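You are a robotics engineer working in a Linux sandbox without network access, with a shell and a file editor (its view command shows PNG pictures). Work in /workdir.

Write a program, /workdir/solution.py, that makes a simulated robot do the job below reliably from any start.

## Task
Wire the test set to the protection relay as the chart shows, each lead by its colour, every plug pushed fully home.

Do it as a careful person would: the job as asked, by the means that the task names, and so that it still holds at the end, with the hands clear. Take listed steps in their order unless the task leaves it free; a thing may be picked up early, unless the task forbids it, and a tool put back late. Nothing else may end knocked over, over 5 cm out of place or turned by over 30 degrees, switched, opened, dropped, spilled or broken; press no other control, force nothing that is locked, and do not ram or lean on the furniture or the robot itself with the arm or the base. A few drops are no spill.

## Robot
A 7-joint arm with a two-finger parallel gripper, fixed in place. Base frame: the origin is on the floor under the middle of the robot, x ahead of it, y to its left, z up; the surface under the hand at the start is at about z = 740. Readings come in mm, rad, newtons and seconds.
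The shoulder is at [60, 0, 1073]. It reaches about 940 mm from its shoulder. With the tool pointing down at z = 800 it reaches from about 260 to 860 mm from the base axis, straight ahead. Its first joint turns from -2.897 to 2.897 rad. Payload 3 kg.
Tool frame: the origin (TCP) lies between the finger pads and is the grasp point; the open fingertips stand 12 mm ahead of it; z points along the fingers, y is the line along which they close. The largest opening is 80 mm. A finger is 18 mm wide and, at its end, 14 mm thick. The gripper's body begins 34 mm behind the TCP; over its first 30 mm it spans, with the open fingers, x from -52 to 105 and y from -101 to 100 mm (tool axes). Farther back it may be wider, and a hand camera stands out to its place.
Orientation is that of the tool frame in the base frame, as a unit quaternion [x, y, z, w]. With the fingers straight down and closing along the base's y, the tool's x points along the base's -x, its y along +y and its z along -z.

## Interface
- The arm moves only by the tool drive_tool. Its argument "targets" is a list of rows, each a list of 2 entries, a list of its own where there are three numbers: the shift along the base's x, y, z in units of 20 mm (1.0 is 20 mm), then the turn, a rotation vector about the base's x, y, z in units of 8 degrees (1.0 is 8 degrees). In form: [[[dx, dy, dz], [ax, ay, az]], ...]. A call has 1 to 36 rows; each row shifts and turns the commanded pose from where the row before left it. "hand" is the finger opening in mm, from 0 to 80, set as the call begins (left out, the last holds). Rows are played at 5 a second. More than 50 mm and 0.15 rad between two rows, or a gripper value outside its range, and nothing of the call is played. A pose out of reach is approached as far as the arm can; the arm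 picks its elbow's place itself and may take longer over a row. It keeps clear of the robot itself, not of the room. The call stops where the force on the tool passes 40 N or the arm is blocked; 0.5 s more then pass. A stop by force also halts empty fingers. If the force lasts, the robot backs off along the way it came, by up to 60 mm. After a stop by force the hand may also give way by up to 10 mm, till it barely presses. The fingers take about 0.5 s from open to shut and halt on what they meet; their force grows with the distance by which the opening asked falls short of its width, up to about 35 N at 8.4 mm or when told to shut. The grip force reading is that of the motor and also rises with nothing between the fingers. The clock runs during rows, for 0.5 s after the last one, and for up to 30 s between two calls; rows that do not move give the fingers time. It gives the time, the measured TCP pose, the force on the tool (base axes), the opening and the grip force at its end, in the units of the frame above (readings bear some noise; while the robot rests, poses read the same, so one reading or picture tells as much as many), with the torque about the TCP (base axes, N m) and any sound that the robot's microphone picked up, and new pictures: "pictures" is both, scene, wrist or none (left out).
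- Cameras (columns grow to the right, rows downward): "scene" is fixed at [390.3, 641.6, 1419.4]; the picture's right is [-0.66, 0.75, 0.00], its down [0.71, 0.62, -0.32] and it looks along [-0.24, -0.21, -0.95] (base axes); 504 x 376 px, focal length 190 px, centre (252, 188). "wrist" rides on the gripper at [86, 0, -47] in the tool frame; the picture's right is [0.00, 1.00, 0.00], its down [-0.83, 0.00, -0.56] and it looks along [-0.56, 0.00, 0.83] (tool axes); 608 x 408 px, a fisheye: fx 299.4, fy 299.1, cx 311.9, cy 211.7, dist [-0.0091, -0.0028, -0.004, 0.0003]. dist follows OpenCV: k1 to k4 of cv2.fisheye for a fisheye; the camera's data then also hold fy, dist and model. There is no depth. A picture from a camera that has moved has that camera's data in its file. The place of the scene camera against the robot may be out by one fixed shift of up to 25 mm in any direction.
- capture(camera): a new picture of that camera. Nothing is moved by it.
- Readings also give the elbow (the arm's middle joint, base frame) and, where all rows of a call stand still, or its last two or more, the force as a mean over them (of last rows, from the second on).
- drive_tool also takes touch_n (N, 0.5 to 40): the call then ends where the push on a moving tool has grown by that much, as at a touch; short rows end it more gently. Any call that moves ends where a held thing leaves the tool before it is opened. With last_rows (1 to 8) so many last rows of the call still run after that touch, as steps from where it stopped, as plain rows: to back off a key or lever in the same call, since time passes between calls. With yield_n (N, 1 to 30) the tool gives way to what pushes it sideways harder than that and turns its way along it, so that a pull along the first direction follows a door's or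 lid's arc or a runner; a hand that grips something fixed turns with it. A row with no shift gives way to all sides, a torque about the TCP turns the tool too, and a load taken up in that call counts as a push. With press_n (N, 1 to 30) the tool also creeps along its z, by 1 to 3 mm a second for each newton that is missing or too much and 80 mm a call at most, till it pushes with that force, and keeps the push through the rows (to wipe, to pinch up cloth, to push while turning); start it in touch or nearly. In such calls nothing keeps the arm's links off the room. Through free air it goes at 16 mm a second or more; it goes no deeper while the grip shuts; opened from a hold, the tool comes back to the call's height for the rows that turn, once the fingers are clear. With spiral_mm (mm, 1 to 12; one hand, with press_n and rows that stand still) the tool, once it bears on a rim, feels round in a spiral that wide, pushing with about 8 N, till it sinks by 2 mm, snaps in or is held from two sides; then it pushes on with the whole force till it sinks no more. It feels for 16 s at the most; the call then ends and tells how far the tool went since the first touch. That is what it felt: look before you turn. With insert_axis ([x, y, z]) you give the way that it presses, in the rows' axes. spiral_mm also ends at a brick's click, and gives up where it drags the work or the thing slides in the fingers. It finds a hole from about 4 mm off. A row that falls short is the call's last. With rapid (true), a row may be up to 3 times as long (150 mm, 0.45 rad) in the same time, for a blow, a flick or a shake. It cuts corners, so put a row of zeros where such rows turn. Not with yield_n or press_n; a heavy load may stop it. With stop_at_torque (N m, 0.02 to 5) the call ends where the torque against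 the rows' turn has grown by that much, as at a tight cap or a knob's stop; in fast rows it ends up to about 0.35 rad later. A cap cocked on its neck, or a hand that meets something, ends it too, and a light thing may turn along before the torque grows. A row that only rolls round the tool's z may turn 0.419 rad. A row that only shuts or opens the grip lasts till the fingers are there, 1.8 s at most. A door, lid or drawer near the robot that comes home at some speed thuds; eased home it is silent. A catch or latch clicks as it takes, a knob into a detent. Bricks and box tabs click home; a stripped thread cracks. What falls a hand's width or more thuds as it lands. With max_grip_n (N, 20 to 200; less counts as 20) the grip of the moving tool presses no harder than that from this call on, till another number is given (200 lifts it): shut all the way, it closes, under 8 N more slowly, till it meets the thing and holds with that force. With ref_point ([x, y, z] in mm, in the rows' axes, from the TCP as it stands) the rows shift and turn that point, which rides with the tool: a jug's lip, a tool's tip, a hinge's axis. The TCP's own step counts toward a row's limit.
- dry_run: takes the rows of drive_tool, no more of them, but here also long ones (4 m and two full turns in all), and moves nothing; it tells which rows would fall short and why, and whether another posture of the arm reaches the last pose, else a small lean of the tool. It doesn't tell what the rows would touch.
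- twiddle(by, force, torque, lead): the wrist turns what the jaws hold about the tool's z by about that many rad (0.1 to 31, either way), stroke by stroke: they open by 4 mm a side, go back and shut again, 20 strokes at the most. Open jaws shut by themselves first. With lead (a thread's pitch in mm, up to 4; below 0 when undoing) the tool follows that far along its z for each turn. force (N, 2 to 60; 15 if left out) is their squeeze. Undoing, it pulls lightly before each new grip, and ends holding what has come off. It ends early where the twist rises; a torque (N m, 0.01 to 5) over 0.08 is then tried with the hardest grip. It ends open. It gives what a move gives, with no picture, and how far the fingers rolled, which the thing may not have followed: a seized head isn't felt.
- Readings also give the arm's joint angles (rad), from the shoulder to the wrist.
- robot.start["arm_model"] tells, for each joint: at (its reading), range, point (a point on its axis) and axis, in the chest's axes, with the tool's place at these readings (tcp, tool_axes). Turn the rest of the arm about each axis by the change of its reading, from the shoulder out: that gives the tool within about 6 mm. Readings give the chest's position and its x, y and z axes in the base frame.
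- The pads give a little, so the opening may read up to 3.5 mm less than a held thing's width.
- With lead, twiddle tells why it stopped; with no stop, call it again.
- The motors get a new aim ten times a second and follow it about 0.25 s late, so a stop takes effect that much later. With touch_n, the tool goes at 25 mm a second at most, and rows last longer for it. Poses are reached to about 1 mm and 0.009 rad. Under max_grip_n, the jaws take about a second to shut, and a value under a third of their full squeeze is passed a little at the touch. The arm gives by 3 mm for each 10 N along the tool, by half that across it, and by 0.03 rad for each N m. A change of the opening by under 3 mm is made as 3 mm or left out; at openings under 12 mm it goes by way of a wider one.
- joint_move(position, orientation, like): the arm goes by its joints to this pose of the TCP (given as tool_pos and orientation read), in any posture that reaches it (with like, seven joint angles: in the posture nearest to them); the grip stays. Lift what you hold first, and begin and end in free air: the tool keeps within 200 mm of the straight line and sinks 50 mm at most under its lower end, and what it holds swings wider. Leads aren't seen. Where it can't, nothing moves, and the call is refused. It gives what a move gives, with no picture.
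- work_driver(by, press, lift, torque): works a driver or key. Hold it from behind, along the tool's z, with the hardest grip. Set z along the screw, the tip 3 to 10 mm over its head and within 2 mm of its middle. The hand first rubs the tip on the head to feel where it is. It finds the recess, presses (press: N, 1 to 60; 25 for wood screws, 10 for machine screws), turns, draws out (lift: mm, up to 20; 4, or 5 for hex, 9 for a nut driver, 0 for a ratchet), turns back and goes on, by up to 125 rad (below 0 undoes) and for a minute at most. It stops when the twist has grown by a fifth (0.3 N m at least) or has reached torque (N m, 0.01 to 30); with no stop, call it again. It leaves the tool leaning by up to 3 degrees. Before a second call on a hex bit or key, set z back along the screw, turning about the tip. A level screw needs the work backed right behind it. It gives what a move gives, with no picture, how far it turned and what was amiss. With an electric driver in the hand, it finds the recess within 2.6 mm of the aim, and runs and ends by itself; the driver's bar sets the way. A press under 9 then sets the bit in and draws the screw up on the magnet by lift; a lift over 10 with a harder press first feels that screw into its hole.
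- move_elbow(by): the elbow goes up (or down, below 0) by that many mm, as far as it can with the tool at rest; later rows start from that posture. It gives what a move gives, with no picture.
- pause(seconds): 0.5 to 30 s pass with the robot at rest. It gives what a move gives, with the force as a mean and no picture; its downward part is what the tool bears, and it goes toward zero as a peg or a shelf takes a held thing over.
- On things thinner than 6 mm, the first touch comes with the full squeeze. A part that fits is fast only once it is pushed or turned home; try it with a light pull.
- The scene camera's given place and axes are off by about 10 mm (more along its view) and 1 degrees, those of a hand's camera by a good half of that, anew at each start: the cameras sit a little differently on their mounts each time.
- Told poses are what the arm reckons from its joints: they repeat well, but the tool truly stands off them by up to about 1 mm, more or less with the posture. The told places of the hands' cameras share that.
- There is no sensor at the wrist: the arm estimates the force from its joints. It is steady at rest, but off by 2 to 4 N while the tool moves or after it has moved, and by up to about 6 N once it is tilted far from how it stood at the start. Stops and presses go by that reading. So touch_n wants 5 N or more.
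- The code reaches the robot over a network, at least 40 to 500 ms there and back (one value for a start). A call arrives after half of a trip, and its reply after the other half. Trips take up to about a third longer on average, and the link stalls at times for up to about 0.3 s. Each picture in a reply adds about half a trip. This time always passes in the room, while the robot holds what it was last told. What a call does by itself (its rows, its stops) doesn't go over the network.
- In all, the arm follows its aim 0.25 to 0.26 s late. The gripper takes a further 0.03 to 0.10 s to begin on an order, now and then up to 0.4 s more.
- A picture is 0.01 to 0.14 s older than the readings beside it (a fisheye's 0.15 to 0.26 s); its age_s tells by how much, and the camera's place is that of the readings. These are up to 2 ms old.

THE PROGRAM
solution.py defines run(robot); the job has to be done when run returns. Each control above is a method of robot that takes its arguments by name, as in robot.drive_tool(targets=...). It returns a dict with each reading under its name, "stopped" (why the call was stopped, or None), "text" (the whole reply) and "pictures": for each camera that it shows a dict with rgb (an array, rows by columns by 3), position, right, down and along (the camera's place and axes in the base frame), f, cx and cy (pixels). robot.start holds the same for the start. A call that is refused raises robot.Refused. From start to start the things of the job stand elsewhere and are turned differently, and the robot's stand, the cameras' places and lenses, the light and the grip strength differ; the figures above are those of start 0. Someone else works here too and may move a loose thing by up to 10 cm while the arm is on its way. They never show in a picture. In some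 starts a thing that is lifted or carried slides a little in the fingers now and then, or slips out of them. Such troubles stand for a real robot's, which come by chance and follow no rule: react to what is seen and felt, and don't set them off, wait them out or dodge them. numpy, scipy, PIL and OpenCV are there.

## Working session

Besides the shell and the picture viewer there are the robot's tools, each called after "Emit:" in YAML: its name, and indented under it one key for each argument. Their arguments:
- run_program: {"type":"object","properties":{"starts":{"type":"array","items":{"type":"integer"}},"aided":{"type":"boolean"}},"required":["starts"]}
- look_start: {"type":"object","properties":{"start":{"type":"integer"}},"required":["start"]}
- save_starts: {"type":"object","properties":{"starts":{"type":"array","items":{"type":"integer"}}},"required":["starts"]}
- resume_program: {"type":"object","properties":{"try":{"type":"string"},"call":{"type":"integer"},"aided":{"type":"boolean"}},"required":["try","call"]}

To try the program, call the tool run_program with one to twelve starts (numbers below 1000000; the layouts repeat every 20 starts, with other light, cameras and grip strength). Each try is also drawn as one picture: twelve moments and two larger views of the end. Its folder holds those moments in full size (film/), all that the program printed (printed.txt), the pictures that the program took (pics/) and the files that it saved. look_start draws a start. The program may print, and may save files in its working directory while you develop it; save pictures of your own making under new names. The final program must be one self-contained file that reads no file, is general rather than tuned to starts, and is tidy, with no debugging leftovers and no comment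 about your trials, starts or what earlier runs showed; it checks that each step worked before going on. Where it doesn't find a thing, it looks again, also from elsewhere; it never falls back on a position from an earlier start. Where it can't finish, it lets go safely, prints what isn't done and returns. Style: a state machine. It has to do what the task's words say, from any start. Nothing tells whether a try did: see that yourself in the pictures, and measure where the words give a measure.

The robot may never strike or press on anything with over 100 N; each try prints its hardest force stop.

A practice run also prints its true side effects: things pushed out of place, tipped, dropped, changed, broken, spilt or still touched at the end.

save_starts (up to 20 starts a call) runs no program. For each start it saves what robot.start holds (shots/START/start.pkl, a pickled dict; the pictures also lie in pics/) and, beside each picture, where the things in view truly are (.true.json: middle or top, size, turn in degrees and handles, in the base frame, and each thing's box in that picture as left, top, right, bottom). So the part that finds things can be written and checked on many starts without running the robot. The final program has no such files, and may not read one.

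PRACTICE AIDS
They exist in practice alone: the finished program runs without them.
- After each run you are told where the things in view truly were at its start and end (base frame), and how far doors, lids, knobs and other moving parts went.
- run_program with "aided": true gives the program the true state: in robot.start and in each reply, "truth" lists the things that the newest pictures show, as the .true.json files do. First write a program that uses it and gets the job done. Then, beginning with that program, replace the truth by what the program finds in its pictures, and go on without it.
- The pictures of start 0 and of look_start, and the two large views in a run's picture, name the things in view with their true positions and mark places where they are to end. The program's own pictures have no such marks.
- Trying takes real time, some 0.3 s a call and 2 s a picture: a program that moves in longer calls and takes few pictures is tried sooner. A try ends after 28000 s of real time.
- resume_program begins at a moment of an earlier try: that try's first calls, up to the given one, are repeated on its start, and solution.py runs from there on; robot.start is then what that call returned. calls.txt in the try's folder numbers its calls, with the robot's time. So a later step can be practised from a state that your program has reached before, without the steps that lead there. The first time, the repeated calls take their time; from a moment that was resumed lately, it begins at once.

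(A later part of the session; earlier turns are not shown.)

```bash
cd /workdir; cat src/h_job.py
```

```text
# ---------------------------------------------------------------- the job

TEST_SET, RELAY = 0, 1
CASE_NAMES = ("test set", "relay")
MAX_STATES = 700
CARRY_HEIGHT = 88.0     # of a carried plug over the bench: above the seated ones
PUSH = 29.0             # N


def note(*words):
    pass


class Wiring:
    """The state machine. Each state is a method that does one step, checks it and returns the next state."""

    def __init__(self, robot):
        self.arm = Arm(robot)
        self.mount = np.zeros(6)
        self.bench = BENCH_Z
        self.cases = None
        self.socket_views = []
        self.sockets = {}           # (colour, case) -> socket index
        self.seated = set()         # (colour, case)
        self.faults = [0.0] * len(COLOURS)
        self.patience = 5.0         # faults after which a lead is left until the others are done
        self.failed = []            # places at which a grip came to nothing
        self.doubtful = []          # seated plugs that are to be pressed again
        self.views = []
        self.loose = []
        self.grip = None
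        self.goal = None            # (colour, case) of the plug in work
        self.holding = False
        self.held = None            # the held plug's middle and axis in the tool's frame
        self.problem = None

    def run(self):
        state = self.search
        for _ in range(MAX_STATES):
            note(state.__name__)
            state = state()
            if state is None:
                return
        self.problem = "it took too many steps"
        self.finish()

    # ------------------------------------------------------------ looking

    @property
    def middle(self):
        return between(*self.cases)

    def look(self, camera, yaw, tilt, **options):
        """A picture with the camera at this place, which is well above the cases."""
        axes = hand_axes(yaw, tilt)
        position = camera - axes @ CAMERA_PLACE
        position[:2] *= min(1.0, 790.0 / np.linalg.norm(position[:2]))
        self.rise()
        if self.arm.elbow_astray() and min(position[2], self.arm.position[2]) > self.bench + 185:
            self.arm.swing_to(position, axes)
        return View(self.arm.picture_from((position, axes), **options), self.mount)

    def look_down(self, spot, height):
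        view = self.look(spot * [1, 1, 0] + (self.bench + height) * UP, self.middle.yaw, -15.0, hand=0)
        view.labels = label_pixels(view, self.cases, (self.arm.position, self.arm.axes), self.arm.gap)
        return view

    def rise(self, height=112.0):
        """Take the fingers straight up until they are above the cases."""
        missing = self.bench + height - self.arm.position[2]
        if missing > 5:
            self.arm.move((self.arm.position + missing * UP, None), step=30.0)

    def region(self, centre, ahead, left):
        """A grid of points at the height of a lying plug, round a centre."""
        ahead, left = np.meshgrid(np.arange(*ahead, 2.0), np.arange(*left, 2.0), indexing="ij")
        return Case(centre, self.middle.yaw).at(ahead, left, self.bench + PLUG_HALF - centre[2])

    def clutter(self):
        seated = [self.plug_at_home(end) for end in self.seated]
        return Clutter(self.views, self.loose, seated, self.cases, self.bench, self.failed)

    def plug_at_home(self, end):
        return seated_plug(end[0], self.cases[end[1]], self.sockets[end])

    def open_ends(self, colour):
        return [(colour, which) for which in (TEST_SET, RELAY) if (colour, which) not in self.seated]

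    def seated_end(self, colour):
        return next((self.plug_at_home(end) for end in self.seated if end[0] == colour), None)

    def partner(self, plug):
        """The other plug of the same lead, if it is known."""
        return self.seated_end(plug.colour) or next((p for p in self.loose if p.colour == plug.colour and p is not plug), None)

    def fault(self, colour, what, weight=1.0):
        self.faults[colour] += weight
        print(f"{COLOURS[colour]} lead: {what}")

    # ------------------------------------------------------------ getting to know the bench

    def search(self):
        """Find both instruments, from the start's picture or by looking round."""
        test_set = find_test_set(View(self.arm.reply["pictures"]["wrist"], self.mount))
        start = bearing(self.arm.position)
        for reach, yaw in product((360.0, 460.0), sorted(range(-80, 81, 40), key=lambda y: abs(y - start))):
            if test_set is None:
                test_set = find_test_set(self.look(reach * heading(yaw) + (self.bench + 290) * UP, yaw, 15.0, hand=80))
            if test_set is not None:
                for left in (-140.0, -280.0, 140.0):
                    view = self.look(test_set.at(-220.0, left, 200.0), test_set.yaw, 12.0, hand=80)
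                    test_set = find_test_set(view) or test_set
                    relay = find_relay(view, test_set)
                    if relay is not None:
                        self.cases = [test_set, relay]
                        return self.calibrate
                test_set = None
        self.problem = "the test set and the relay were not found"
        return self.finish

    def calibrate(self):
        """See the sockets with the hand turned in several ways; that gives their places and the camera's."""
        for back in (-140.0, -160.0):
            for which, left, turn, tilt in ((0, -70, 30, 28), (0, 70, -30, 5), (1, 0, 0, 30), (1, 70, -30, 10), (1, -70, 30, 0)):
                case = self.cases[which]
                self.socket_views.append(self.look(case.at(back, left, 105.0 if tilt > 20 else 135.0), case.yaw + turn, tilt))
            mount, cases, error = calibrate(self.socket_views, self.cases, self.mount)
            note(mount.round(2), error)
            if error < 0.8:
                self.mount, self.cases = mount, cases
                self.bench = cases[0].centre[2] - SOCKET_HEIGHT
                return self.read_chart
        self.problem = "the sockets could not be measured"
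        return self.finish

    def read_chart(self):
        """The chart names a relay terminal for each colour; on the test set a lead goes to the ring of its colour."""
        middle, relay = self.middle, self.cases[RELAY]
        numerals = relay_numerals(self.socket_views[2], relay)
        for ahead, left in ((-50, 0), (-90, 0), (-50, -80), (-50, 80), (-130, 0)):
            view = self.look(middle.at(ahead, left, 220.0), middle.yaw, 45.0)
            terminals = match_numerals(chart_numerals(view, middle.yaw), numerals)
            if terminals is not None:
                for colour, terminal in enumerate(terminals):
                    self.sockets[colour, TEST_SET], self.sockets[colour, RELAY] = colour, terminal
                print("chart:", ", ".join(f"{name} to {t + 1}" for name, t in zip(COLOURS, terminals)))
                return self.touch_bench
            numerals = relay_numerals(self.look(relay.at(-150.0 + ahead / 5, left / 4, 105.0), relay.yaw, 30.0), relay)
        self.problem = "the chart could not be read"
        return self.finish

    def touch_bench(self):
        """Feel the bench at a bare spot: that fixes all heights better than the pictures can."""
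        middle = self.middle
        self.views = [self.look_down(middle.at(-190.0, left, 0.0), 270.0) for left in (-130.0, 130.0)]
        spots = self.region(middle.centre, (-220, -90), (-340, 340))
        bare = (steep_labels(self.views, spots - 4 * UP) == BARE).any(0)
        room = cv2.distanceTransform(np.pad(bare, 1).astype(np.uint8), cv2.DIST_L2, 3)[1:-1, 1:-1]
        spot = spots[np.unravel_index(room.argmax(), room.shape)] * [1, 1, 0] + (self.bench + fingertip_drop(TILT)) * UP
        axes = hand_axes(middle.yaw, TILT)
        self.arm.move((spot + 100 * UP, axes), (spot + 12 * UP, axes))
        self.arm.move((spot - 6 * UP, axes), step=2.0, touch_n=6)
        felt = self.arm.position[2] - fingertip_drop(TILT)
        note(f"bench seen {self.bench:.1f} felt {felt:.1f}", self.arm.reply["contact_force"])
        if self.arm.reply["stopped"] and abs(felt - self.bench) < 4:
            self.bench = felt
            self.mount, self.cases, _ = calibrate(self.socket_views, self.cases, self.mount, felt)
        self.rise()
        return self.survey

    # ------------------------------------------------------------ choosing the next plug

    def survey(self):
        """Look over the bench and choose the next plug, and whether it goes to its socket or out of the way."""
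        wanted = [c for c in range(len(COLOURS)) if self.open_ends(c) and self.faults[c] < self.patience]
        if not wanted:
            return self.inspect
        middle = self.middle
        region = self.region(middle.centre, (-WORK_DEPTH, CASE_DEPTH), (-WORK_HALF_WIDTH, WORK_HALF_WIDTH))
        first = [(-160, 260), (-195, 0), (-240, -240)][::1 if middle.local(self.arm.position)[1] > 0 else -1]
        aside = 25.0 * heading(137.0 * sum(self.faults))
        self.views = []
        for places in (first, [(-130, -130), (-300, 130)], [(-70, 380), (-110, 130), (-320, -130), (-100, -360)]):
            self.views += [self.look_down(middle.at(ahead, left, 0.0) + aside * (places is not first), 270.0)
                           for ahead, left in places]
            self.loose = [plug for c in wanted for plug in find_plugs(self.views, c, region, len(self.open_ends(c)))]
            if len(self.loose) == sum(len(self.open_ends(c)) for c in wanted):
                break
        self.loose += self.hidden_plugs(wanted)
        choices = self.choices()
        if not choices:
            for colour in wanted:
                self.fault(colour, "no place was found at which it can be taken", 3.0)
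            return self.survey
        _, self.grip, self.goal = min(choices, key=lambda choice: choice[0])
        return self.look_closely

    def hidden_plugs(self, colours):
        """A plug that cannot be seen is taken to lie where its cord is lost from sight."""
        hidden = []
        for colour in colours:
            known = [plug for plug in self.loose + [self.seated_end(colour)] if plug and plug.colour == colour]
            if len(known) == 1:
                cord = trace_cord(self.views, known[0], self.bench, CORD_LENGTH)
                way = bearing(cord[-1] - cord[max(len(cord) - 6, 0)])
                hidden.append(Plug(colour, cord[-1] + (CORD_LENGTH + 35 - CORD_STEP * len(cord)) * heading(way), way))
        return hidden

    def choices(self):
        """(cost, grip, end) for each thing that may be done next; end is None where a plug is only to be moved.

        A lead that is begun is finished first. No plug is seated over a loose one, which is moved away before.
        """
        clutter, middle, choices = self.clutter(), self.middle, []
        best = {id(plug): next(iter(clutter.grips(plug, self.partner(plug))), None) for plug in self.loose}
        waiting = self.covered_leads()
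        for plug in self.loose:
            grip, partner, ends = best[id(plug)], self.partner(plug), self.open_ends(plug.colour)
            note(COLOURS[plug.colour], middle.local(plug.centre).round().tolist(), round(wrap(plug.yaw - middle.yaw)),
                 f"match {plug.match:.2f}", grip and f"cost {grip.cost:.1f}", plug.colour in waiting)
            for end in ends if grip else ():
                home = self.plug_at_home(end)
                under = [best[id(other)] for other in self.loose if other is not plug and best[id(other)]
                         and hangs_over(home, other.at(10.0 if other is partner else -10.0))]
                cost = grip.cost + 2 * self.faults[plug.colour] + MOVE_COST * len(under)
                if len(ends) == 2:
                    other_home = self.plug_at_home((plug.colour, 1 - end[1]))
                    cost += 25 + 15 * (plug.colour in waiting) + 0.012 * abs(middle.local(plug.centre)[1])
                    cost += MOVE_COST * sum(other.colour != plug.colour and hangs_over(other_home, other.at(-10.0))
                                            for other in self.loose)
                    if partner is not None:
                        crossed = (plug.centre - partner.centre) @ (home.centre - other_home.centre) < 0
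                        cost += 2 * crossed + 0.04 * max(np.linalg.norm(home.centre - partner.centre) - 320, 0)
                choices.append((cost, under[0], None) if under and grip.direct else (cost, grip, end))
        return choices

    def covered_leads(self):
        """The loose leads that would drag another loose one along, as that lies over them nearer to their plugs."""
        first = np.full((len(COLOURS), len(COLOURS)), np.inf)
        for plug in self.loose:
            if plug.match > 0:
                cord = trace_cord(self.views, plug, self.bench, 220.0)
                for upper, along in covers(self.views, plug.colour, cord).items():
                    first[plug.colour, upper] = min(first[plug.colour, upper], along)
        return {lower for lower, upper in np.argwhere(first < first.T).tolist() if self.open_ends(upper)}

    def look_closely(self):
        """From straight above: measure the chosen plug and what lies round it."""
        seen, spot = self.grip.plug, self.grip.point
        view = self.look_down(spot, 190.0)
        self.views.append(view)
        plug, measured = seen, seen.match > 0 and np.linalg.norm(seen.centre - spot) < 90
        if measured:
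            plug = settle_plug(self.views, seen, self.partner(seen), most=4)
            measured = outline_match([view], plug) > 0.55
            if not measured and not self.grip.on_cord:
                self.fault(seen.colour, "its plug is not where it was seen")
                self.failed.append(spot)
                return self.survey
            self.loose = [plug if other is seen else other for other in self.loose]
        grips = [grip for grip in self.clutter().grips(plug, self.partner(plug))
                 if (measured or grip.on_cord) and np.linalg.norm(grip.point - spot) < 120]
        if not grips:
            self.fault(seen.colour, "there is no room for the hand at its plug")
            self.failed.append(spot)
            return self.survey
        self.grip = grips[0]
        g = self.grip
        note(COLOURS[plug.colour], self.goal, self.middle.local(plug.centre).round(1), f"yaw {wrap(plug.yaw - self.middle.yaw):.0f} pitch {plug.pitch:.0f} match {plug.match:.2f}",
             f"along {g.along} skew {wrap(g.yaw - plug.yaw):.0f} tilt {g.tilt} gap {g.gap:.0f} cost {g.cost:.1f} pull {g.pull_back:.0f}")
        return self.grasp

    # ------------------------------------------------------------ handling a plug

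    def come_down(self, position, axes, gap):
        """Lower the open fingers gently to a pose. Gives how far above it they stopped."""
        if self.arm.move((position * [1, 1, 0] + (self.bench + 112) * UP, axes), hand=gap):
            self.arm.move((position * [1, 1, 0] + (self.bench + 72) * UP, axes), step=20.0)
        if not self.arm.reply["stopped"]:
            self.arm.move((position, axes), step=5.0, touch_n=8)
        return float(np.linalg.norm(self.arm.position - position))

    def grasp(self):
        """Come down round the plug or its cord, shut, and check the width of what is held."""
        arm, grip, plug = self.arm, self.grip, self.grip.plug
        short = self.come_down(grip.position, grip.axes, grip.gap)
        note("short", round(short, 1), "gap", arm.gap, arm.reply["contact_force"])
        if short > 5.5:
            self.fault(plug.colour, "the hand met something on its way down")
            self.failed.append(grip.point)
            self.rise()
            return self.survey
        arm.set_gap(0)
        note("shut", arm.gap)
        if not grip.widths[0] < arm.gap < grip.widths[1]:
            self.fault(plug.colour, f"the fingers shut to {arm.gap:.0f} mm, not on the lead alone")
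            self.failed.append(grip.point)
            return self.let_go
        self.holding = True
        if not (grip.direct and self.goal):
            return self.put_down
        lying = abs(plug.centre[2] - self.bench - PLUG_HALF) < 1.8 and abs(plug.pitch) < 3
        pinch = grip.point * [1, 1, 0] + (self.bench + PLUG_HALF) * UP if lying else grip.point
        way = frame(grip.yaw, 0.0 if lying else plug.pitch)[:, 0]
        self.held = ((pinch - grip.along * way - arm.position) @ arm.axes * [1, 0, 1], way @ arm.axes)
        return self.carry

    def pose_for(self, centre, yaw):
        """The tool's pose that brings the held plug's middle to this place, the plug level if the hand can lean so."""
        middle, way = self.held
        axes = hand_axes(yaw, np.clip(np.degrees(np.arctan2(way[2], -way[0])), 9.0, 24.0))
        return centre - axes @ middle, axes

    def lift(self, height):
        """Draw the held plug out from under cords. Gives the poses that then take it up and away from the cases."""
        arm, grip, middle = self.arm, self.grip, self.middle
        if grip.pull_back:
            raised = arm.position + 6 * UP
            arm.move((raised, None), (raised - grip.pull_back * heading(grip.plug.yaw), None), step=6.0, touch_n=10)
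            grip.pull_back = 0.0
        position = arm.position * [1, 1, 0] + (self.bench + height) * UP
        too_near = middle.local(position)[0] + 85
        return [(position, None)] + [(position - too_near * middle.axes[:, 0], None)] * bool(too_near > 0)

    def carry(self):
        """Bring the plug over the seated ones and down in front of its socket."""
        arm, home = self.arm, self.plug_at_home(self.goal)
        above = self.pose_for(home.at(-45.0) + (CARRY_HEIGHT - SOCKET_HEIGHT) * UP, home.yaw)
        arrived = (arm.move(*self.lift(above[0][2] - self.bench), above, step=20.0)
                   and arm.move(self.pose_for(home.at(-27.0), home.yaw), step=10.0))
        note("gap", arm.gap, arm.reply["contact_force"])
        if arm.gap < self.grip.widths[0]:
            self.fault(home.colour, "the plug slipped in the fingers")
            return self.put_down if arm.gap > 1.2 else self.let_go
        if not arrived:
            self.fault(home.colour, "the plug could not be brought to its socket")
            return self.put_down
        return self.insert

    def insert(self):
        """Feel the plug into its socket and push it until it snaps home."""
        arm, home = self.arm, self.plug_at_home(self.goal)
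        goal, axes = self.pose_for(home.centre, home.yaw)
        way = heading(home.yaw)
        arm.move((goal, axes), step=4.0, touch_n=6)
        first = (arm.position - goal) @ home.axes
        snapped = arm.heard("snap")
        if (arm.position - goal) @ way < -14:
            snapped = arm.push(way, PUSH, spiral_mm=6) or snapped
        for _ in range(2):
            if not snapped and (arm.position - goal) @ way > -16:
                snapped = arm.push(way, PUSH)
        depth = (arm.position - goal) @ way
        note("touch", first.round(1), "end", ((arm.position - goal) @ home.axes).round(1), "snap", snapped, "gap", arm.gap, arm.reply["contact_force"])
        if snapped and depth > -8:
            self.seated.add(self.goal)
            return self.let_go
        self.fault(home.colour, "the plug did not go home")
        arm.move((arm.position - max(depth + 34, 10) * way, None), step=5.0)
        return self.put_down

    def put_down(self):
        """Lay the held plug on a free spot, or drag it there by its cord."""
        arm, grip = self.arm, self.grip
        target, yaw = self.clutter().resting_place(grip, arm.position, self.seated_end(grip.plug.colour))
        note("to", self.middle.local(target).round(), round(yaw - self.middle.yaw))
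        axes = hand_axes(yaw, grip.tilt)
        lowest = self.bench + 1.5 + fingertip_drop(grip.tilt)
        position = target + axes[:, 2] * (lowest - target[2]) / axes[2, 2]
        if grip.on_cord:
            arm.move((arm.position + 15 * UP, None), ((arm.position + position) / 2 + 40 * UP, axes),
                     (position + 15 * UP, axes), step=10.0, touch_n=11)
        else:
            height = CARRY_HEIGHT if arm.position[2] > self.bench + 40 else 55.0
            arm.move(*self.lift(height), (position * [1, 1, 0] + (self.bench + height) * UP, axes),
                     (position + 25 * UP, axes), step=15.0)
        note("left", (arm.position - position).round(), arm.gap, arm.reply["contact_force"])
        arm.move((arm.position * [1, 1, 0] + lowest * UP, None), step=5.0, touch_n=6)
        self.faults[grip.plug.colour] += 0.5
        return self.let_go

    def let_go(self):
        self.arm.set_gap(max(self.arm.gap + 9.5, 14.0))
        self.holding = False
        self.rise()
        return self.survey

    # ------------------------------------------------------------ the end

    def inspect(self):
        """Look along both rows from above, and note the plugs that are not plainly home."""
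        self.doubtful = []
        for which, case in enumerate(self.cases):
            views = [self.look_down(case.at(-50.0, left, 0.0), 200.0) for left in (55.0, -55.0)]
            for end in sorted(end for end in self.seated if end[1] == which):
                home = self.plug_at_home(end)
                fit = fit_plug(views, home, np.array([[*home.axes[:, 0], 0, 0], [*home.axes[:, 1], 0, 0]]), [0.05, 0.5])
                out = (home.centre - fit.centre) @ home.axes[:, 0]
                note(end, round(out, 1), round(fit.match, 2))
                if out > 1.5 or fit.match < 0.7:
                    self.doubtful.append((end, float(np.clip(out, 0.0, 6.0))))
        return self.press

    def press(self):
        """Take hold of a doubtful plug in its socket and push it home; if it is not there, it is loose again."""
        if not self.doubtful:
            return self.review
        arm = self.arm
        end, out = self.doubtful.pop()
        home = self.plug_at_home(end)
        position = home.at(-12.0 - out / 2) + (fingertip_drop(TILT) - PLUG_HALF + 0.8) * UP
        short = self.come_down(position, hand_axes(home.yaw, TILT), 21.0)
        if short < 6:
            arm.set_gap(0)
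            if arm.gap > 9:
                note("pressed", end, arm.push(heading(home.yaw), PUSH), ((arm.position - position) @ home.axes).round(1))
            else:
                self.fault(end[0], "its plug has come out again")
                self.seated.remove(end)
        self.let_go()
        return self.press

    def review(self):
        """Go back to the leads that are not done, unless they have failed too often."""
        self.patience = 18.0
        if any(self.open_ends(c) and self.faults[c] < self.patience for c in range(len(COLOURS))):
            self.failed = []
            return self.survey
        return self.finish

    def finish(self):
        """Leave the hand empty and clear of the work, and say what is not done."""
        if self.holding:
            self.put_down()
            self.let_go()
        self.rise(200.0)
        missing = [f"{name} lead at the {CASE_NAMES[which]}" for colour, name in enumerate(COLOURS)
                   for which in (TEST_SET, RELAY) if (colour, which) not in self.seated]
        if missing:
            print("Not done:", "; ".join(missing) + (f" ({self.problem})" if self.problem else ""))
        else:
            print("All six leads are wired as the chart shows, every plug home.")
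        return None


def run(robot):
    Wiring(robot).run()
```

```bash
cd /workdir; cat src/b_view.py src/c_cases.py src/f_grasp.py src/z_dev.py
```

```text
# ---------------------------------------------------------------- the hand camera

class View:
    """One picture of the fisheye hand camera. mount is the camera's shift and turn from its told place."""

    def __init__(self, picture, mount):
        self.rgb = np.asarray(picture["rgb"], np.float32)
        self.focal = np.array([picture["f"], picture["fy"]])
        self.middle = np.array([picture["cx"], picture["cy"]])
        self.distortion = picture["dist"]
        self.told_position = np.asarray(picture["position"], float)
        self.told_axes = Rotation.from_matrix(np.array([picture[k] for k in ("right", "down", "along")]).T).as_matrix()
        self.remount(mount)

    def remount(self, mount):
        self.position = self.told_position + self.told_axes @ mount[:3]
        self.axes = self.told_axes @ Rotation.from_rotvec(mount[3:], degrees=True).as_matrix()

    def stretch(self, angle):
        k, a = self.distortion, angle * angle
        return 1 + a * (k[0] + a * (k[1] + a * (k[2] + a * k[3])))

    def project(self, points):
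        q = (points - self.position) @ self.axes
        radius = np.hypot(q[..., 0], q[..., 1]) + 1e-9
        angle = np.arctan2(radius, q[..., 2])
        return q[..., :2] * (angle * self.stretch(np.minimum(angle, 1.4)) / radius)[..., None] * self.focal + self.middle

    def rays(self, pixels):
        m = (np.asarray(pixels, float) - self.middle) / self.focal
        bent = np.linalg.norm(m, axis=-1, keepdims=True) + 1e-9
        angle = bent
        for _ in range(4):
            angle = bent / self.stretch(angle)
        return np.concatenate([m * np.sin(angle) / bent, np.cos(angle)], -1) @ self.axes.T

    def on_level(self, pixels, z):
        """Where the pixels' rays come down to the height z."""
        rays = self.rays(pixels)
        return self.position + rays * (z - self.position[2]) / np.minimum(rays[..., 2:], -1e-3)

    def within(self, pixels):
        """Which pixels lie in the lit part of the picture."""
        size = np.array(self.rgb.shape[1::-1])
        return (np.all((pixels > 1) & (pixels < size - 2), -1)
                & (np.linalg.norm(pixels - self.middle, axis=-1) < 1.0 * self.focal[0]))

    def sample(self, image, points):
        """The values of a picture-sized array at points in space (a 2-d array of them)."""
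        uv = self.project(points).astype(np.float32)
        return cv2.remap(image, uv[..., 0], uv[..., 1], cv2.INTER_LINEAR)

    @cached_property
    def hues(self):
        """Masks of the four saturated lead colours, which hold under any of the room's lights."""
        hue, saturation, value = np.moveaxis(cv2.cvtColor(self.rgb, cv2.COLOR_RGB2HSV), -1, 0)
        lit = value > 30
        return {"red": lit & (saturation > 0.55) & ((hue < 17) | (hue > 335)),
                "yellow": lit & (saturation > 0.62) & (hue > 33) & (hue < 68),
                "green": lit & (saturation > 0.38) & (hue > 95) & (hue < 170),
                "blue": lit & (saturation > 0.40) & (hue > 195) & (hue < 250)}


def blob_centres(mask, smallest, largest):
    _, _, stats, centres = cv2.connectedComponentsWithStats(mask.astype(np.uint8))
    area = stats[1:, cv2.CC_STAT_AREA]
    return centres[1:][(area >= smallest) & (area <= largest)]


# ---------------------------------------------------------------- finding the instruments

def find_ring(view, case, index, radius):
    """The pixel in the middle of a socket's round edge, or None where that is not seen near its place."""
    angles = np.linspace(0, 2 * np.pi, 48, endpoint=False)
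    basis = np.stack([np.cos(angles), np.sin(angles), np.ones(48)], 1)
    plane = case.axes[:, 1:].T
    spokes = basis[:, :2] @ plane
    centre = case.socket(index)
    for span in (0.45 * radius, 2.0, 1.4):
        radii = radius + np.linspace(-span, span, 41)
        points = centre + spokes[:, None] * radii[:, None]
        if not view.within(view.project(points[:, -1])).all():
            return None
        colours = view.sample(view.rgb, points)
        step = np.linalg.norm(colours[:, 6:] - colours[:, :-6], axis=-1)
        weight = np.maximum(step - 0.6 * step.max(1, keepdims=True), 0) + 1e-9
        edge = weight @ radii[3:-3] / weight.sum(1)
        trust = np.ones(48)
        for _ in range(8):
            fit = np.linalg.lstsq(basis * trust[:, None], edge * trust, rcond=None)[0]
            trust = 1 / np.hypot(1, (edge - basis @ fit) / (0.2 * span))
        centre = centre + fit[:2] @ plane
    round_enough = np.mean(np.abs(edge - basis @ fit) < 0.5) > 0.75 and abs(fit[2] - radius) < 0.9
    return view.project(centre) if round_enough and np.median(step.max(1)) > 10 else None


def find_rings(view, case, white_last, reach=330.0):
    """{socket index: pixel}. The white ring hardly stands out from the panel, so its hole is taken."""
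    found = {}
    for index in range(6):
        to_camera = case.local(view.position) - case.local(case.socket(index))
        distance = np.linalg.norm(to_camera)
        if distance < reach and -to_camera[0] > 0.3 * distance:
            pixel = find_ring(view, case, index, HOLE_RADIUS if white_last and index == 5 else RING_RADIUS)
            if pixel is not None:
                found[index] = pixel
    return found


def case_through(points, indices):
    """The case whose sockets of these indices lie nearest to the points."""
    offsets = (2.5 - np.asarray(indices, float)) * SOCKET_PITCH
    left, centre = np.polyfit(offsets, np.asarray(points), 1)
    return Case(centre, wrap(bearing(left) - 90.0))


def confirm_case(view, case, white_last, needed):
    rings = find_rings(view, case, white_last, reach=700.0)
    if len(rings) < needed:
        return None
    return case_through(view.on_level(np.array(list(rings.values())), case.centre[2]), list(rings))


def find_test_set(view):
    """The test set, known by its red, yellow, blue and green rings in a row."""
    z = BENCH_Z + SOCKET_HEIGHT
    spots = {colour: view.on_level(blob_centres(mask, 8, 2500), z) for colour, mask in view.hues.items()}
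    if min(len(found) for found in spots.values()) == 0:
        return None
    for red, green in product(spots["red"], spots["green"]):
        if abs(np.linalg.norm(red - green) - 4 * SOCKET_PITCH) > 14:
            continue
        guess = case_through([red, green], [0, 4])
        if all(np.linalg.norm(spots[colour] - guess.socket(COLOURS.index(colour)), axis=1).min() < 9
               for colour in ("yellow", "blue")):
            case = confirm_case(view, guess, True, 3)
            if case:
                return case
    return None


def find_relay(view, test_set):
    """The relay, known by its six dark rings in a row."""
    grey = view.rgb.mean(-1)
    dark = grey < 0.62 * cv2.morphologyEx(grey, cv2.MORPH_CLOSE, np.ones((35, 35)))
    spots = view.on_level(blob_centres(dark, 40, 2500), test_set.centre[2])
    spots = spots[(np.linalg.norm(spots - test_set.centre, axis=1) < 700) & (test_set.distance(spots) > 15)]
    for first, last in permutations(spots, 2):
        if abs(np.linalg.norm(first - last) - 5 * SOCKET_PITCH) > 14:
            continue
        guess = case_through([first, last], [0, 5])
        if all(np.linalg.norm(spots - guess.socket(i), axis=1).min() < 7 for i in range(1, 5)):
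            case = confirm_case(view, guess, False, 4)
            if case:
                return case
    return None


def calibrate(views, cases, mount, bench=None):
    """Fit the camera's mount and both cases to the sockets in all views, and to the bench's height if that is known.

    Gives (mount, cases, error in px).
    """
    def unpack(x):
        return [Case(np.array([x[7 + 3 * i], x[8 + 3 * i], x[6]]), x[9 + 3 * i]) for i in range(2)]

    def misfit(x, sightings):
        fitted = unpack(x)
        errors = [x[:3] / 40, x[3:6] / 4, np.full(4, 0.0 if bench is None else 3 * (x[6] - SOCKET_HEIGHT - bench))]
        for view in views:
            view.remount(x[:6])
        for view, which, rings in sightings:
            errors.append((view.project(fitted[which].socket(np.array(list(rings)))) - list(rings.values())).ravel())
        return np.concatenate(errors)

    x = np.concatenate([mount, [cases[0].centre[2]]] + [[*case.centre[:2], case.yaw] for case in cases])
    for _ in range(4):
        misfit(x, [])
        sightings = [(view, which, find_rings(view, case, which == 0))
                     for view in views for which, case in enumerate(unpack(x))]
        sightings = [s for s in sightings if s[2]]
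        x = least_squares(misfit, x, args=(sightings,), loss="soft_l1", f_scale=0.4).x
    errors = misfit(x, sightings)[10:]
    enough = all(sum(which == i and len(rings) >= 3 for _, which, rings in sightings) >= 2 for i in range(2))
    return x[:6], unpack(x), float(np.sqrt(np.mean(errors ** 2))) if enough else np.inf



# ---------------------------------------------------------------- choosing a grip

CAMERA_PLACE = np.array([86.3, 0.0, -47.3])     # in the tool's frame
TILT = 12.0             # the usual lean: lifts the hand's front over the cases, keeps the camera off the bench
HOME_DEPTH = 13.5       # from the panel to the middle of a plug that is fully home
CORD_LENGTH = 450.0
MOVE_COST = 7.0         # of a grip that only serves to move a plug to a better place
HAND_BODY = np.concatenate([
    grid([-24, 0, 24], np.linspace(-101, 101, 21), [-34]),
    grid([-30, 30], np.linspace(-101, 101, 11), [-60, -90]),
    grid([-52], [-30, 0, 30], [-55, -90]),
    grid([72, 96], [-18, 0, 18], [-40]), grid([106], [-18, 0, 18], [-54, -75])])


def fingertip_drop(tilt):
    """How far the fingers' lowest edge lies under the TCP."""
    return 12 * np.cos(np.radians(tilt)) + 9 * abs(np.sin(np.radians(tilt)))


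def finger_points(gap):
    """Points on the outside of both fingers, in the tool's frame."""
    one = np.concatenate([grid([-9, 0, 9], [0, 7, 14], [12, 0]), grid([-10, 10], [12, 19, 26], [-16]),
                          grid([-11, 11], [20, 29, 38], [-30])]) + [0, gap / 2, 0]
    return np.concatenate([one, one * [1, -1, 1]])


def seated_plug(colour, case, index):
    return Plug(colour, case.socket(index) - HOME_DEPTH * heading(case.yaw), case.yaw)


def same_plug(one, other):
    return other is not None and one.colour == other.colour and np.linalg.norm(one.centre - other.centre) < 11


def hangs_over(home, point):
    """Whether a plug seated at home, with the stiff start of its cord, would keep the fingers from this point."""
    ahead, left, _ = (point - home.centre) @ home.axes
    return ahead > -100 and abs(left) < 46


@dataclass
class Grip:
    plug: Plug
    point: np.ndarray       # the place on the lead that comes between the fingers
    along: float            # how far that is along the lead from the plug's middle, toward its tip
    yaw: float
    tilt: float
    gap: float
    position: np.ndarray    # of the TCP
    cost: float
    direct: bool = False    # fit to put the plug in with
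    pull_back: float = 0.0  # how far to draw the plug out from under cords before lifting it

    @property
    def axes(self):
        return hand_axes(self.yaw, self.tilt)

    @property
    def on_cord(self):
        return self.along < PLUG_TAIL

    @property
    def widths(self):
        """The least and the most that the opening may read when the fingers hold what they should."""
        if self.on_cord:
            return 1.2, 5.2
        return (10.3, 12.8) if PLUG_REAR < self.along < PLUG_SHOULDER else (3.0, 12.8)


class Clutter:
    """What lies on the bench and sticks out of the cases, as far as the hand has to mind it."""

    def __init__(self, views, loose, seated, cases, bench, failed):
        self.views, self.loose, self.seated, self.cases, self.bench = views, loose, seated, cases, bench
        self.failed = failed
        self.middle = between(*cases)

    def cords_near(self, points, margin):
        """The places round these points (2 mm apart) over which there is a cord, each at the least height it can have.

        Gives them with their colours. Loose plugs are left out.
        """
        low, high = points.min(0) - margin, points.max(0) + margin
        places = grid(np.arange(low[0], high[0], 2.0), np.arange(low[1], high[1], 2.0), [self.bench])
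        places = places[cdist(places[:, :2], points[:, :2]).min(1) < margin]
        cells = places[:, None] + np.outer([2.0, 6.0, 10.0, 14.0, 19.0, 24.0, 30.0, 36.0, 42.0], UP)
        votes = steep_labels(self.views, cells)
        for plug in self.loose:
            if plug.match > 0 and plug.distance(points).min() < margin + 60:
                nearest = min(self.views, key=lambda view: np.linalg.norm(view.position - plug.centre))
                for view, vote in zip(self.views, votes):
                    mine = vote == plug.colour
                    rim = 2.0 * view.focal[0] / np.linalg.norm(view.position - plug.centre)
                    mine[mine] = outline_distance(view, plug.parts(), view.project(cells[mine])) < rim
                    vote[mine] = BARE if view is nearest else HIDDEN
        taken = (votes < BARE).any(0) & ~(votes == BARE).any(0)
        rows = np.flatnonzero(taken.any(1))
        levels = taken[rows].argmax(1)
        votes = votes[:, rows, levels]
        return cells[rows, levels], votes[(votes < BARE).argmax(0), np.arange(len(rows))]

    def clearance(self, position, axes, gap, without):
        """How far the hand, coming straight down to this pose, stays from the cases and from plugs."""
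        points = position + np.concatenate([HAND_BODY, finger_points(gap)]) @ axes.T
        room = min(case.distance(points).min() for case in self.cases) - 2.0
        for plug in self.seated + self.loose:
            if np.linalg.norm(plug.centre - position) < 170 and not same_plug(plug, without):
                raised = points.copy()
                raised[:, 2] = np.maximum(points[:, 2], plug.centre[2])
                stiff_cord = 22.0 if plug.centre[2] > self.bench + 30 else 0.0
                room = min(room, plug.distance(raised, stiff_cord).min())
        return room

    def within_reach(self, point, yaw):
        turn = wrap(yaw - self.middle.yaw)
        return (-100 < turn < 150 and -110 < turn + wrap(self.middle.yaw - bearing(point)) < 170
                and 290 < np.linalg.norm(point[:2]) < 870)

    def grip_at(self, plug, point, along, yaw, tilt, gap, lowest, cords):
        """The grip whose fingertips come down to the height lowest, costed by what is in their way; None if none fits."""
        if not self.within_reach(point, yaw):
            return None
        axes = hand_axes(yaw, tilt)
        position = point + axes[:, 2] * (lowest + fingertip_drop(tilt) - point[2]) / axes[2, 2]
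        room = self.clearance(position, axes, gap, plug)
        if room < 0.5:
            return None
        x, y, _ = np.abs((cords - point) @ frame(yaw)).T
        height = cords[:, 2] - lowest
        beside = np.where(x < 11.5, y - gap / 2, np.inf)
        trodden = 0.3 if point[2] < self.bench + 2 * CORD_RADIUS + 0.5 else np.where(height > 7, 0.2, 0.05)
        weights = np.select([beside < 0.5, beside < 14, beside < 4 + 0.85 * height], [0.5, trodden, 0.05])
        cost = (weights.sum() + max(0.0, 3 - room) + 0.06 * abs(tilt - TILT) + 0.01 * abs(wrap(yaw - self.middle.yaw))
                + sum(8.0 for place in self.failed if np.linalg.norm(place - point) < 9))
        return Grip(plug, point, along, yaw, tilt, gap, position, cost)

    def plug_grips(self, plug):
        """The ways to take a lying plug itself, the best first."""
        cords, _ = self.cords_near(plug.at(np.array([-25.0, 0.0, 25.0])), 52.0)
        on_plug = (cords - plug.centre) @ frame(plug.yaw)
        across = on_plug[(np.abs(on_plug[:, 1]) < 4) & (on_plug[:, 0] < PLUG_TIP + 2), 0]
        found = []
        places = [*product((-10.0, -13.0, -7.0, -4.0, -1.0, 4.0, -18.0, -26.0, 21.0), (0, -8, 8, -16, 16, -25, 25)),
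                  *product((-5.0,), (-35, 35, -45, 45))]
        for (along, skew), backward, (tilt, play) in product(places, (0, 180), ((TILT, 8.0), (TILT, 5.0), (20.0, 7.0))):
            width = 2 * PLUG_HALF if -29 < along < 20 else 8.0
            gap = width / np.cos(np.radians(skew)) + 20 * np.tan(np.radians(abs(skew))) + play
            point = plug.at(along)
            lowest = max(self.bench, point[2] - PLUG_HALF - 3) + 0.8
            grip = self.grip_at(plug, point, along, wrap(plug.yaw + skew + backward), tilt, gap, lowest, cords)
            if grip:
                ahead = across[across > along]
                grip.direct = -13 <= along <= -1 and not backward
                grip.pull_back = PLUG_TIP + 8 - ahead.min() if len(ahead) > 2 else 0.0
                grip.cost += 0.003 * skew ** 2 + 0.02 * abs(skew) + 0.3 * (8 - play) + 0.03 * grip.pull_back
                grip.cost += 0.12 * abs(along + 9) if grip.direct else MOVE_COST + 0.05 * abs(along + 4)
                found.append(grip)
        return sorted(found, key=lambda grip: grip.cost)

    def cord_grips(self, plug, cord, lengths):
        """The ways to take the cord that leads to a plug. lengths: how far each of its points is from the plug."""
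        if len(cord) < 5:
            return []
        cords, colours = self.cords_near(cord, 50.0)
        seen = np.sum([labels_at(view, cord) == plug.colour for view in self.views], 0)
        found = []
        for i in range(1, len(cord) - 2, 2):
            if seen[i - 1:i + 2].min() < 2 or cord[i, 2] > self.bench + 28:
                continue
            itself = (colours == plug.colour) & (cdist(cords[:, :2], cord[max(i - 4, 0):i + 5, :2]).min(1) < 4.4)
            others = cords[~itself & (np.linalg.norm(cords - cord[i], axis=1) < 70)]
            way = bearing(cord[max(i - 2, 0)] - cord[i + 2])
            lowest = max(self.bench - 0.5, cord[i, 2] - 9)
            for backward, skew, tilt in product((0, 180), (0, -20, 20), (6.0, 16.0)):
                grip = self.grip_at(plug, cord[i], PLUG_TAIL - lengths[i], wrap(way + skew + backward), tilt,
                                    13 + 0.35 * abs(skew), lowest, others)
                if grip:
                    grip.cost += MOVE_COST + 1.5 + 0.05 * abs(skew) + 0.02 * lengths[i]
                    found.append(grip)
        return found

    def grips(self, plug, partner):
        """All ways to take hold of a loose plug, the best first. partner: the lead's other plug, if that is known."""
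        found = self.plug_grips(plug) if plug.match > 0 else []
        if not found or found[0].cost > MOVE_COST + 1.5:
            if plug.match > 0:
                cord = trace_cord(self.views, plug, self.bench, 220.0)
                found += self.cord_grips(plug, cord, CORD_STEP * np.arange(len(cord)))
            if partner is not None and min([grip.cost for grip in found], default=np.inf) > MOVE_COST + 5:
                cord = trace_cord(self.views, partner, self.bench, CORD_LENGTH - 60)
                lengths = CORD_LENGTH - CORD_STEP * np.arange(len(cord))
                found += self.cord_grips(plug, cord[lengths < 250][::-1], lengths[lengths < 250][::-1])
        return sorted(found, key=lambda grip: grip.cost)

    def resting_place(self, grip, start, tether):
        """Where to take the gripped point from start, and the hand's yaw there, to leave the plug free to be picked up.

        A plug that is held by its cord trails behind. tether: the lead's other plug, if that is seated.
        """
        plug, middle = grip.plug, self.middle
        targets = middle.at(*grid(np.arange(30.0 - WORK_DEPTH, -79.0, 12.0), np.arange(-300.0, 381.0, 12.0), [0]).T)
        targets[:, 2] = self.bench + (CORD_RADIUS if grip.on_cord else PLUG_HALF)
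        shifts = np.linalg.norm((targets - start)[:, :2], axis=1)
        if grip.on_cord:
            span = np.linalg.norm((plug.centre - grip.point)[:2])
            ways = (plug.centre - targets) * [1, 1, 0]
            pulled = np.linalg.norm(ways, axis=1) - span
            yaws = np.degrees(np.arctan2(ways[:, 1], ways[:, 0]))
            hands = middle.yaw + np.clip(wrap(grip.yaw - middle.yaw) + wrap(yaws - bearing(plug.centre - grip.point)), -80, 120)
            costs = 0.3 * np.maximum(35 - pulled, 0) + 0.04 * (shifts - pulled)
        else:
            span = -grip.along
            backward = abs(wrap(grip.yaw - plug.yaw)) > 90
            hands = np.full(len(targets), middle.yaw + 125.0 * backward)
            yaws = hands + 180.0 * backward
            costs = np.zeros(len(targets))
        centres = targets + span * heading(yaws)
        ahead, left, _ = middle.local(centres).T
        costs += (0.015 * shifts + 0.2 * np.maximum(ahead + np.where(np.abs(left) < 300, 135, 90), 0)
                  + 0.3 * np.maximum(-290 - ahead, 0) + 0.05 * np.maximum(np.abs(wrap(yaws - middle.yaw)) - 60, 0)
                  + 0.5 * np.maximum(310 - np.linalg.norm(targets[:, :2], axis=1), 0))
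        if tether is not None:
            costs += 0.3 * np.maximum(np.linalg.norm(targets - tether.centre, axis=1) - CORD_LENGTH - grip.along + 30, 0)
        best = np.argsort(costs)[:200]
        cords, colours = self.cords_near(centres[best], 45.0)
        cords = cords[colours != plug.colour]
        for i in best:
            x, y, _ = ((cords - centres[i]) @ frame(yaws[i])).T
            costs[i] += 0.08 * np.sum((np.abs(x + 8) < 18) & (np.abs(y) < 27)) + 0.06 * np.sum((np.abs(x) < 35) & (np.abs(y) < 8))
            costs[i] += 50 * (self.clearance(targets[i] + 9 * UP, hand_axes(hands[i], grip.tilt), 24.0, plug) < 3)
            costs[i] += sum(20 for other in self.loose if not same_plug(other, plug)
                            and other.distance(centres[i] + np.outer([-25, -10, 5, 25], heading(yaws[i]))).min() < 24)
        i = best[costs[best].argmin()]
        return targets[i], hands[i]

import pickle as _pk, time as _tm, builtins as _bi, os as _os
_LOG=open('notes.txt','w'); _J=[]; _N=[0]; _T0=_tm.time()
def note(*w):
    _LOG.write(f"[{_N[0]} {_J[0].arm.reply.get('t',0):.0f}s] "+' '.join(str(x) for x in w)+'\n'); _LOG.flush()
def print(*w):
    note('!!',*w); _bi.print(*w)
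class _Rob:
    def __init__(s,r): s._r=r
    def __getattr__(s,k):
        f=getattr(s._r,k)
        if k in('start','Refused'): return f
        def g(**kw):
            r=f(**kw); _N[0]+=1
            if r.get('pictures'):
                j=_J[0]; _os.makedirs('rec',exist_ok=True)
                _pk.dump(dict(r=r,mount=j.mount,cases=j.cases and [(c.centre,c.yaw) for c in j.cases],bench=j.bench,held=j.held,goal=j.goal,seated=set(j.seated),state=_J[1]),open(f'rec/{_N[0]:04d}.pkl','wb'))
            if r.get('stopped') and 'touch_n' not in kw and 'press_n' not in kw: note('STOP',r['stopped'],r['contact_force'])
            for l in r['text'].split('\n'):
                if l.startswith('heard') and 'snap' not in l or 'out of reach' in l: note('TXT',l)
            return r
        return g
_n0=note
def note(*w):
    if len(w)==1 and hasattr(Wiring,str(w[0])): _J[1]=w[0]
    _n0(*w)
def run(robot):
    j=Wiring(_Rob(robot)); _J[:]=[j,'']; j.run()
    _bi.print('wall',round(_tm.time()-_T0))
```

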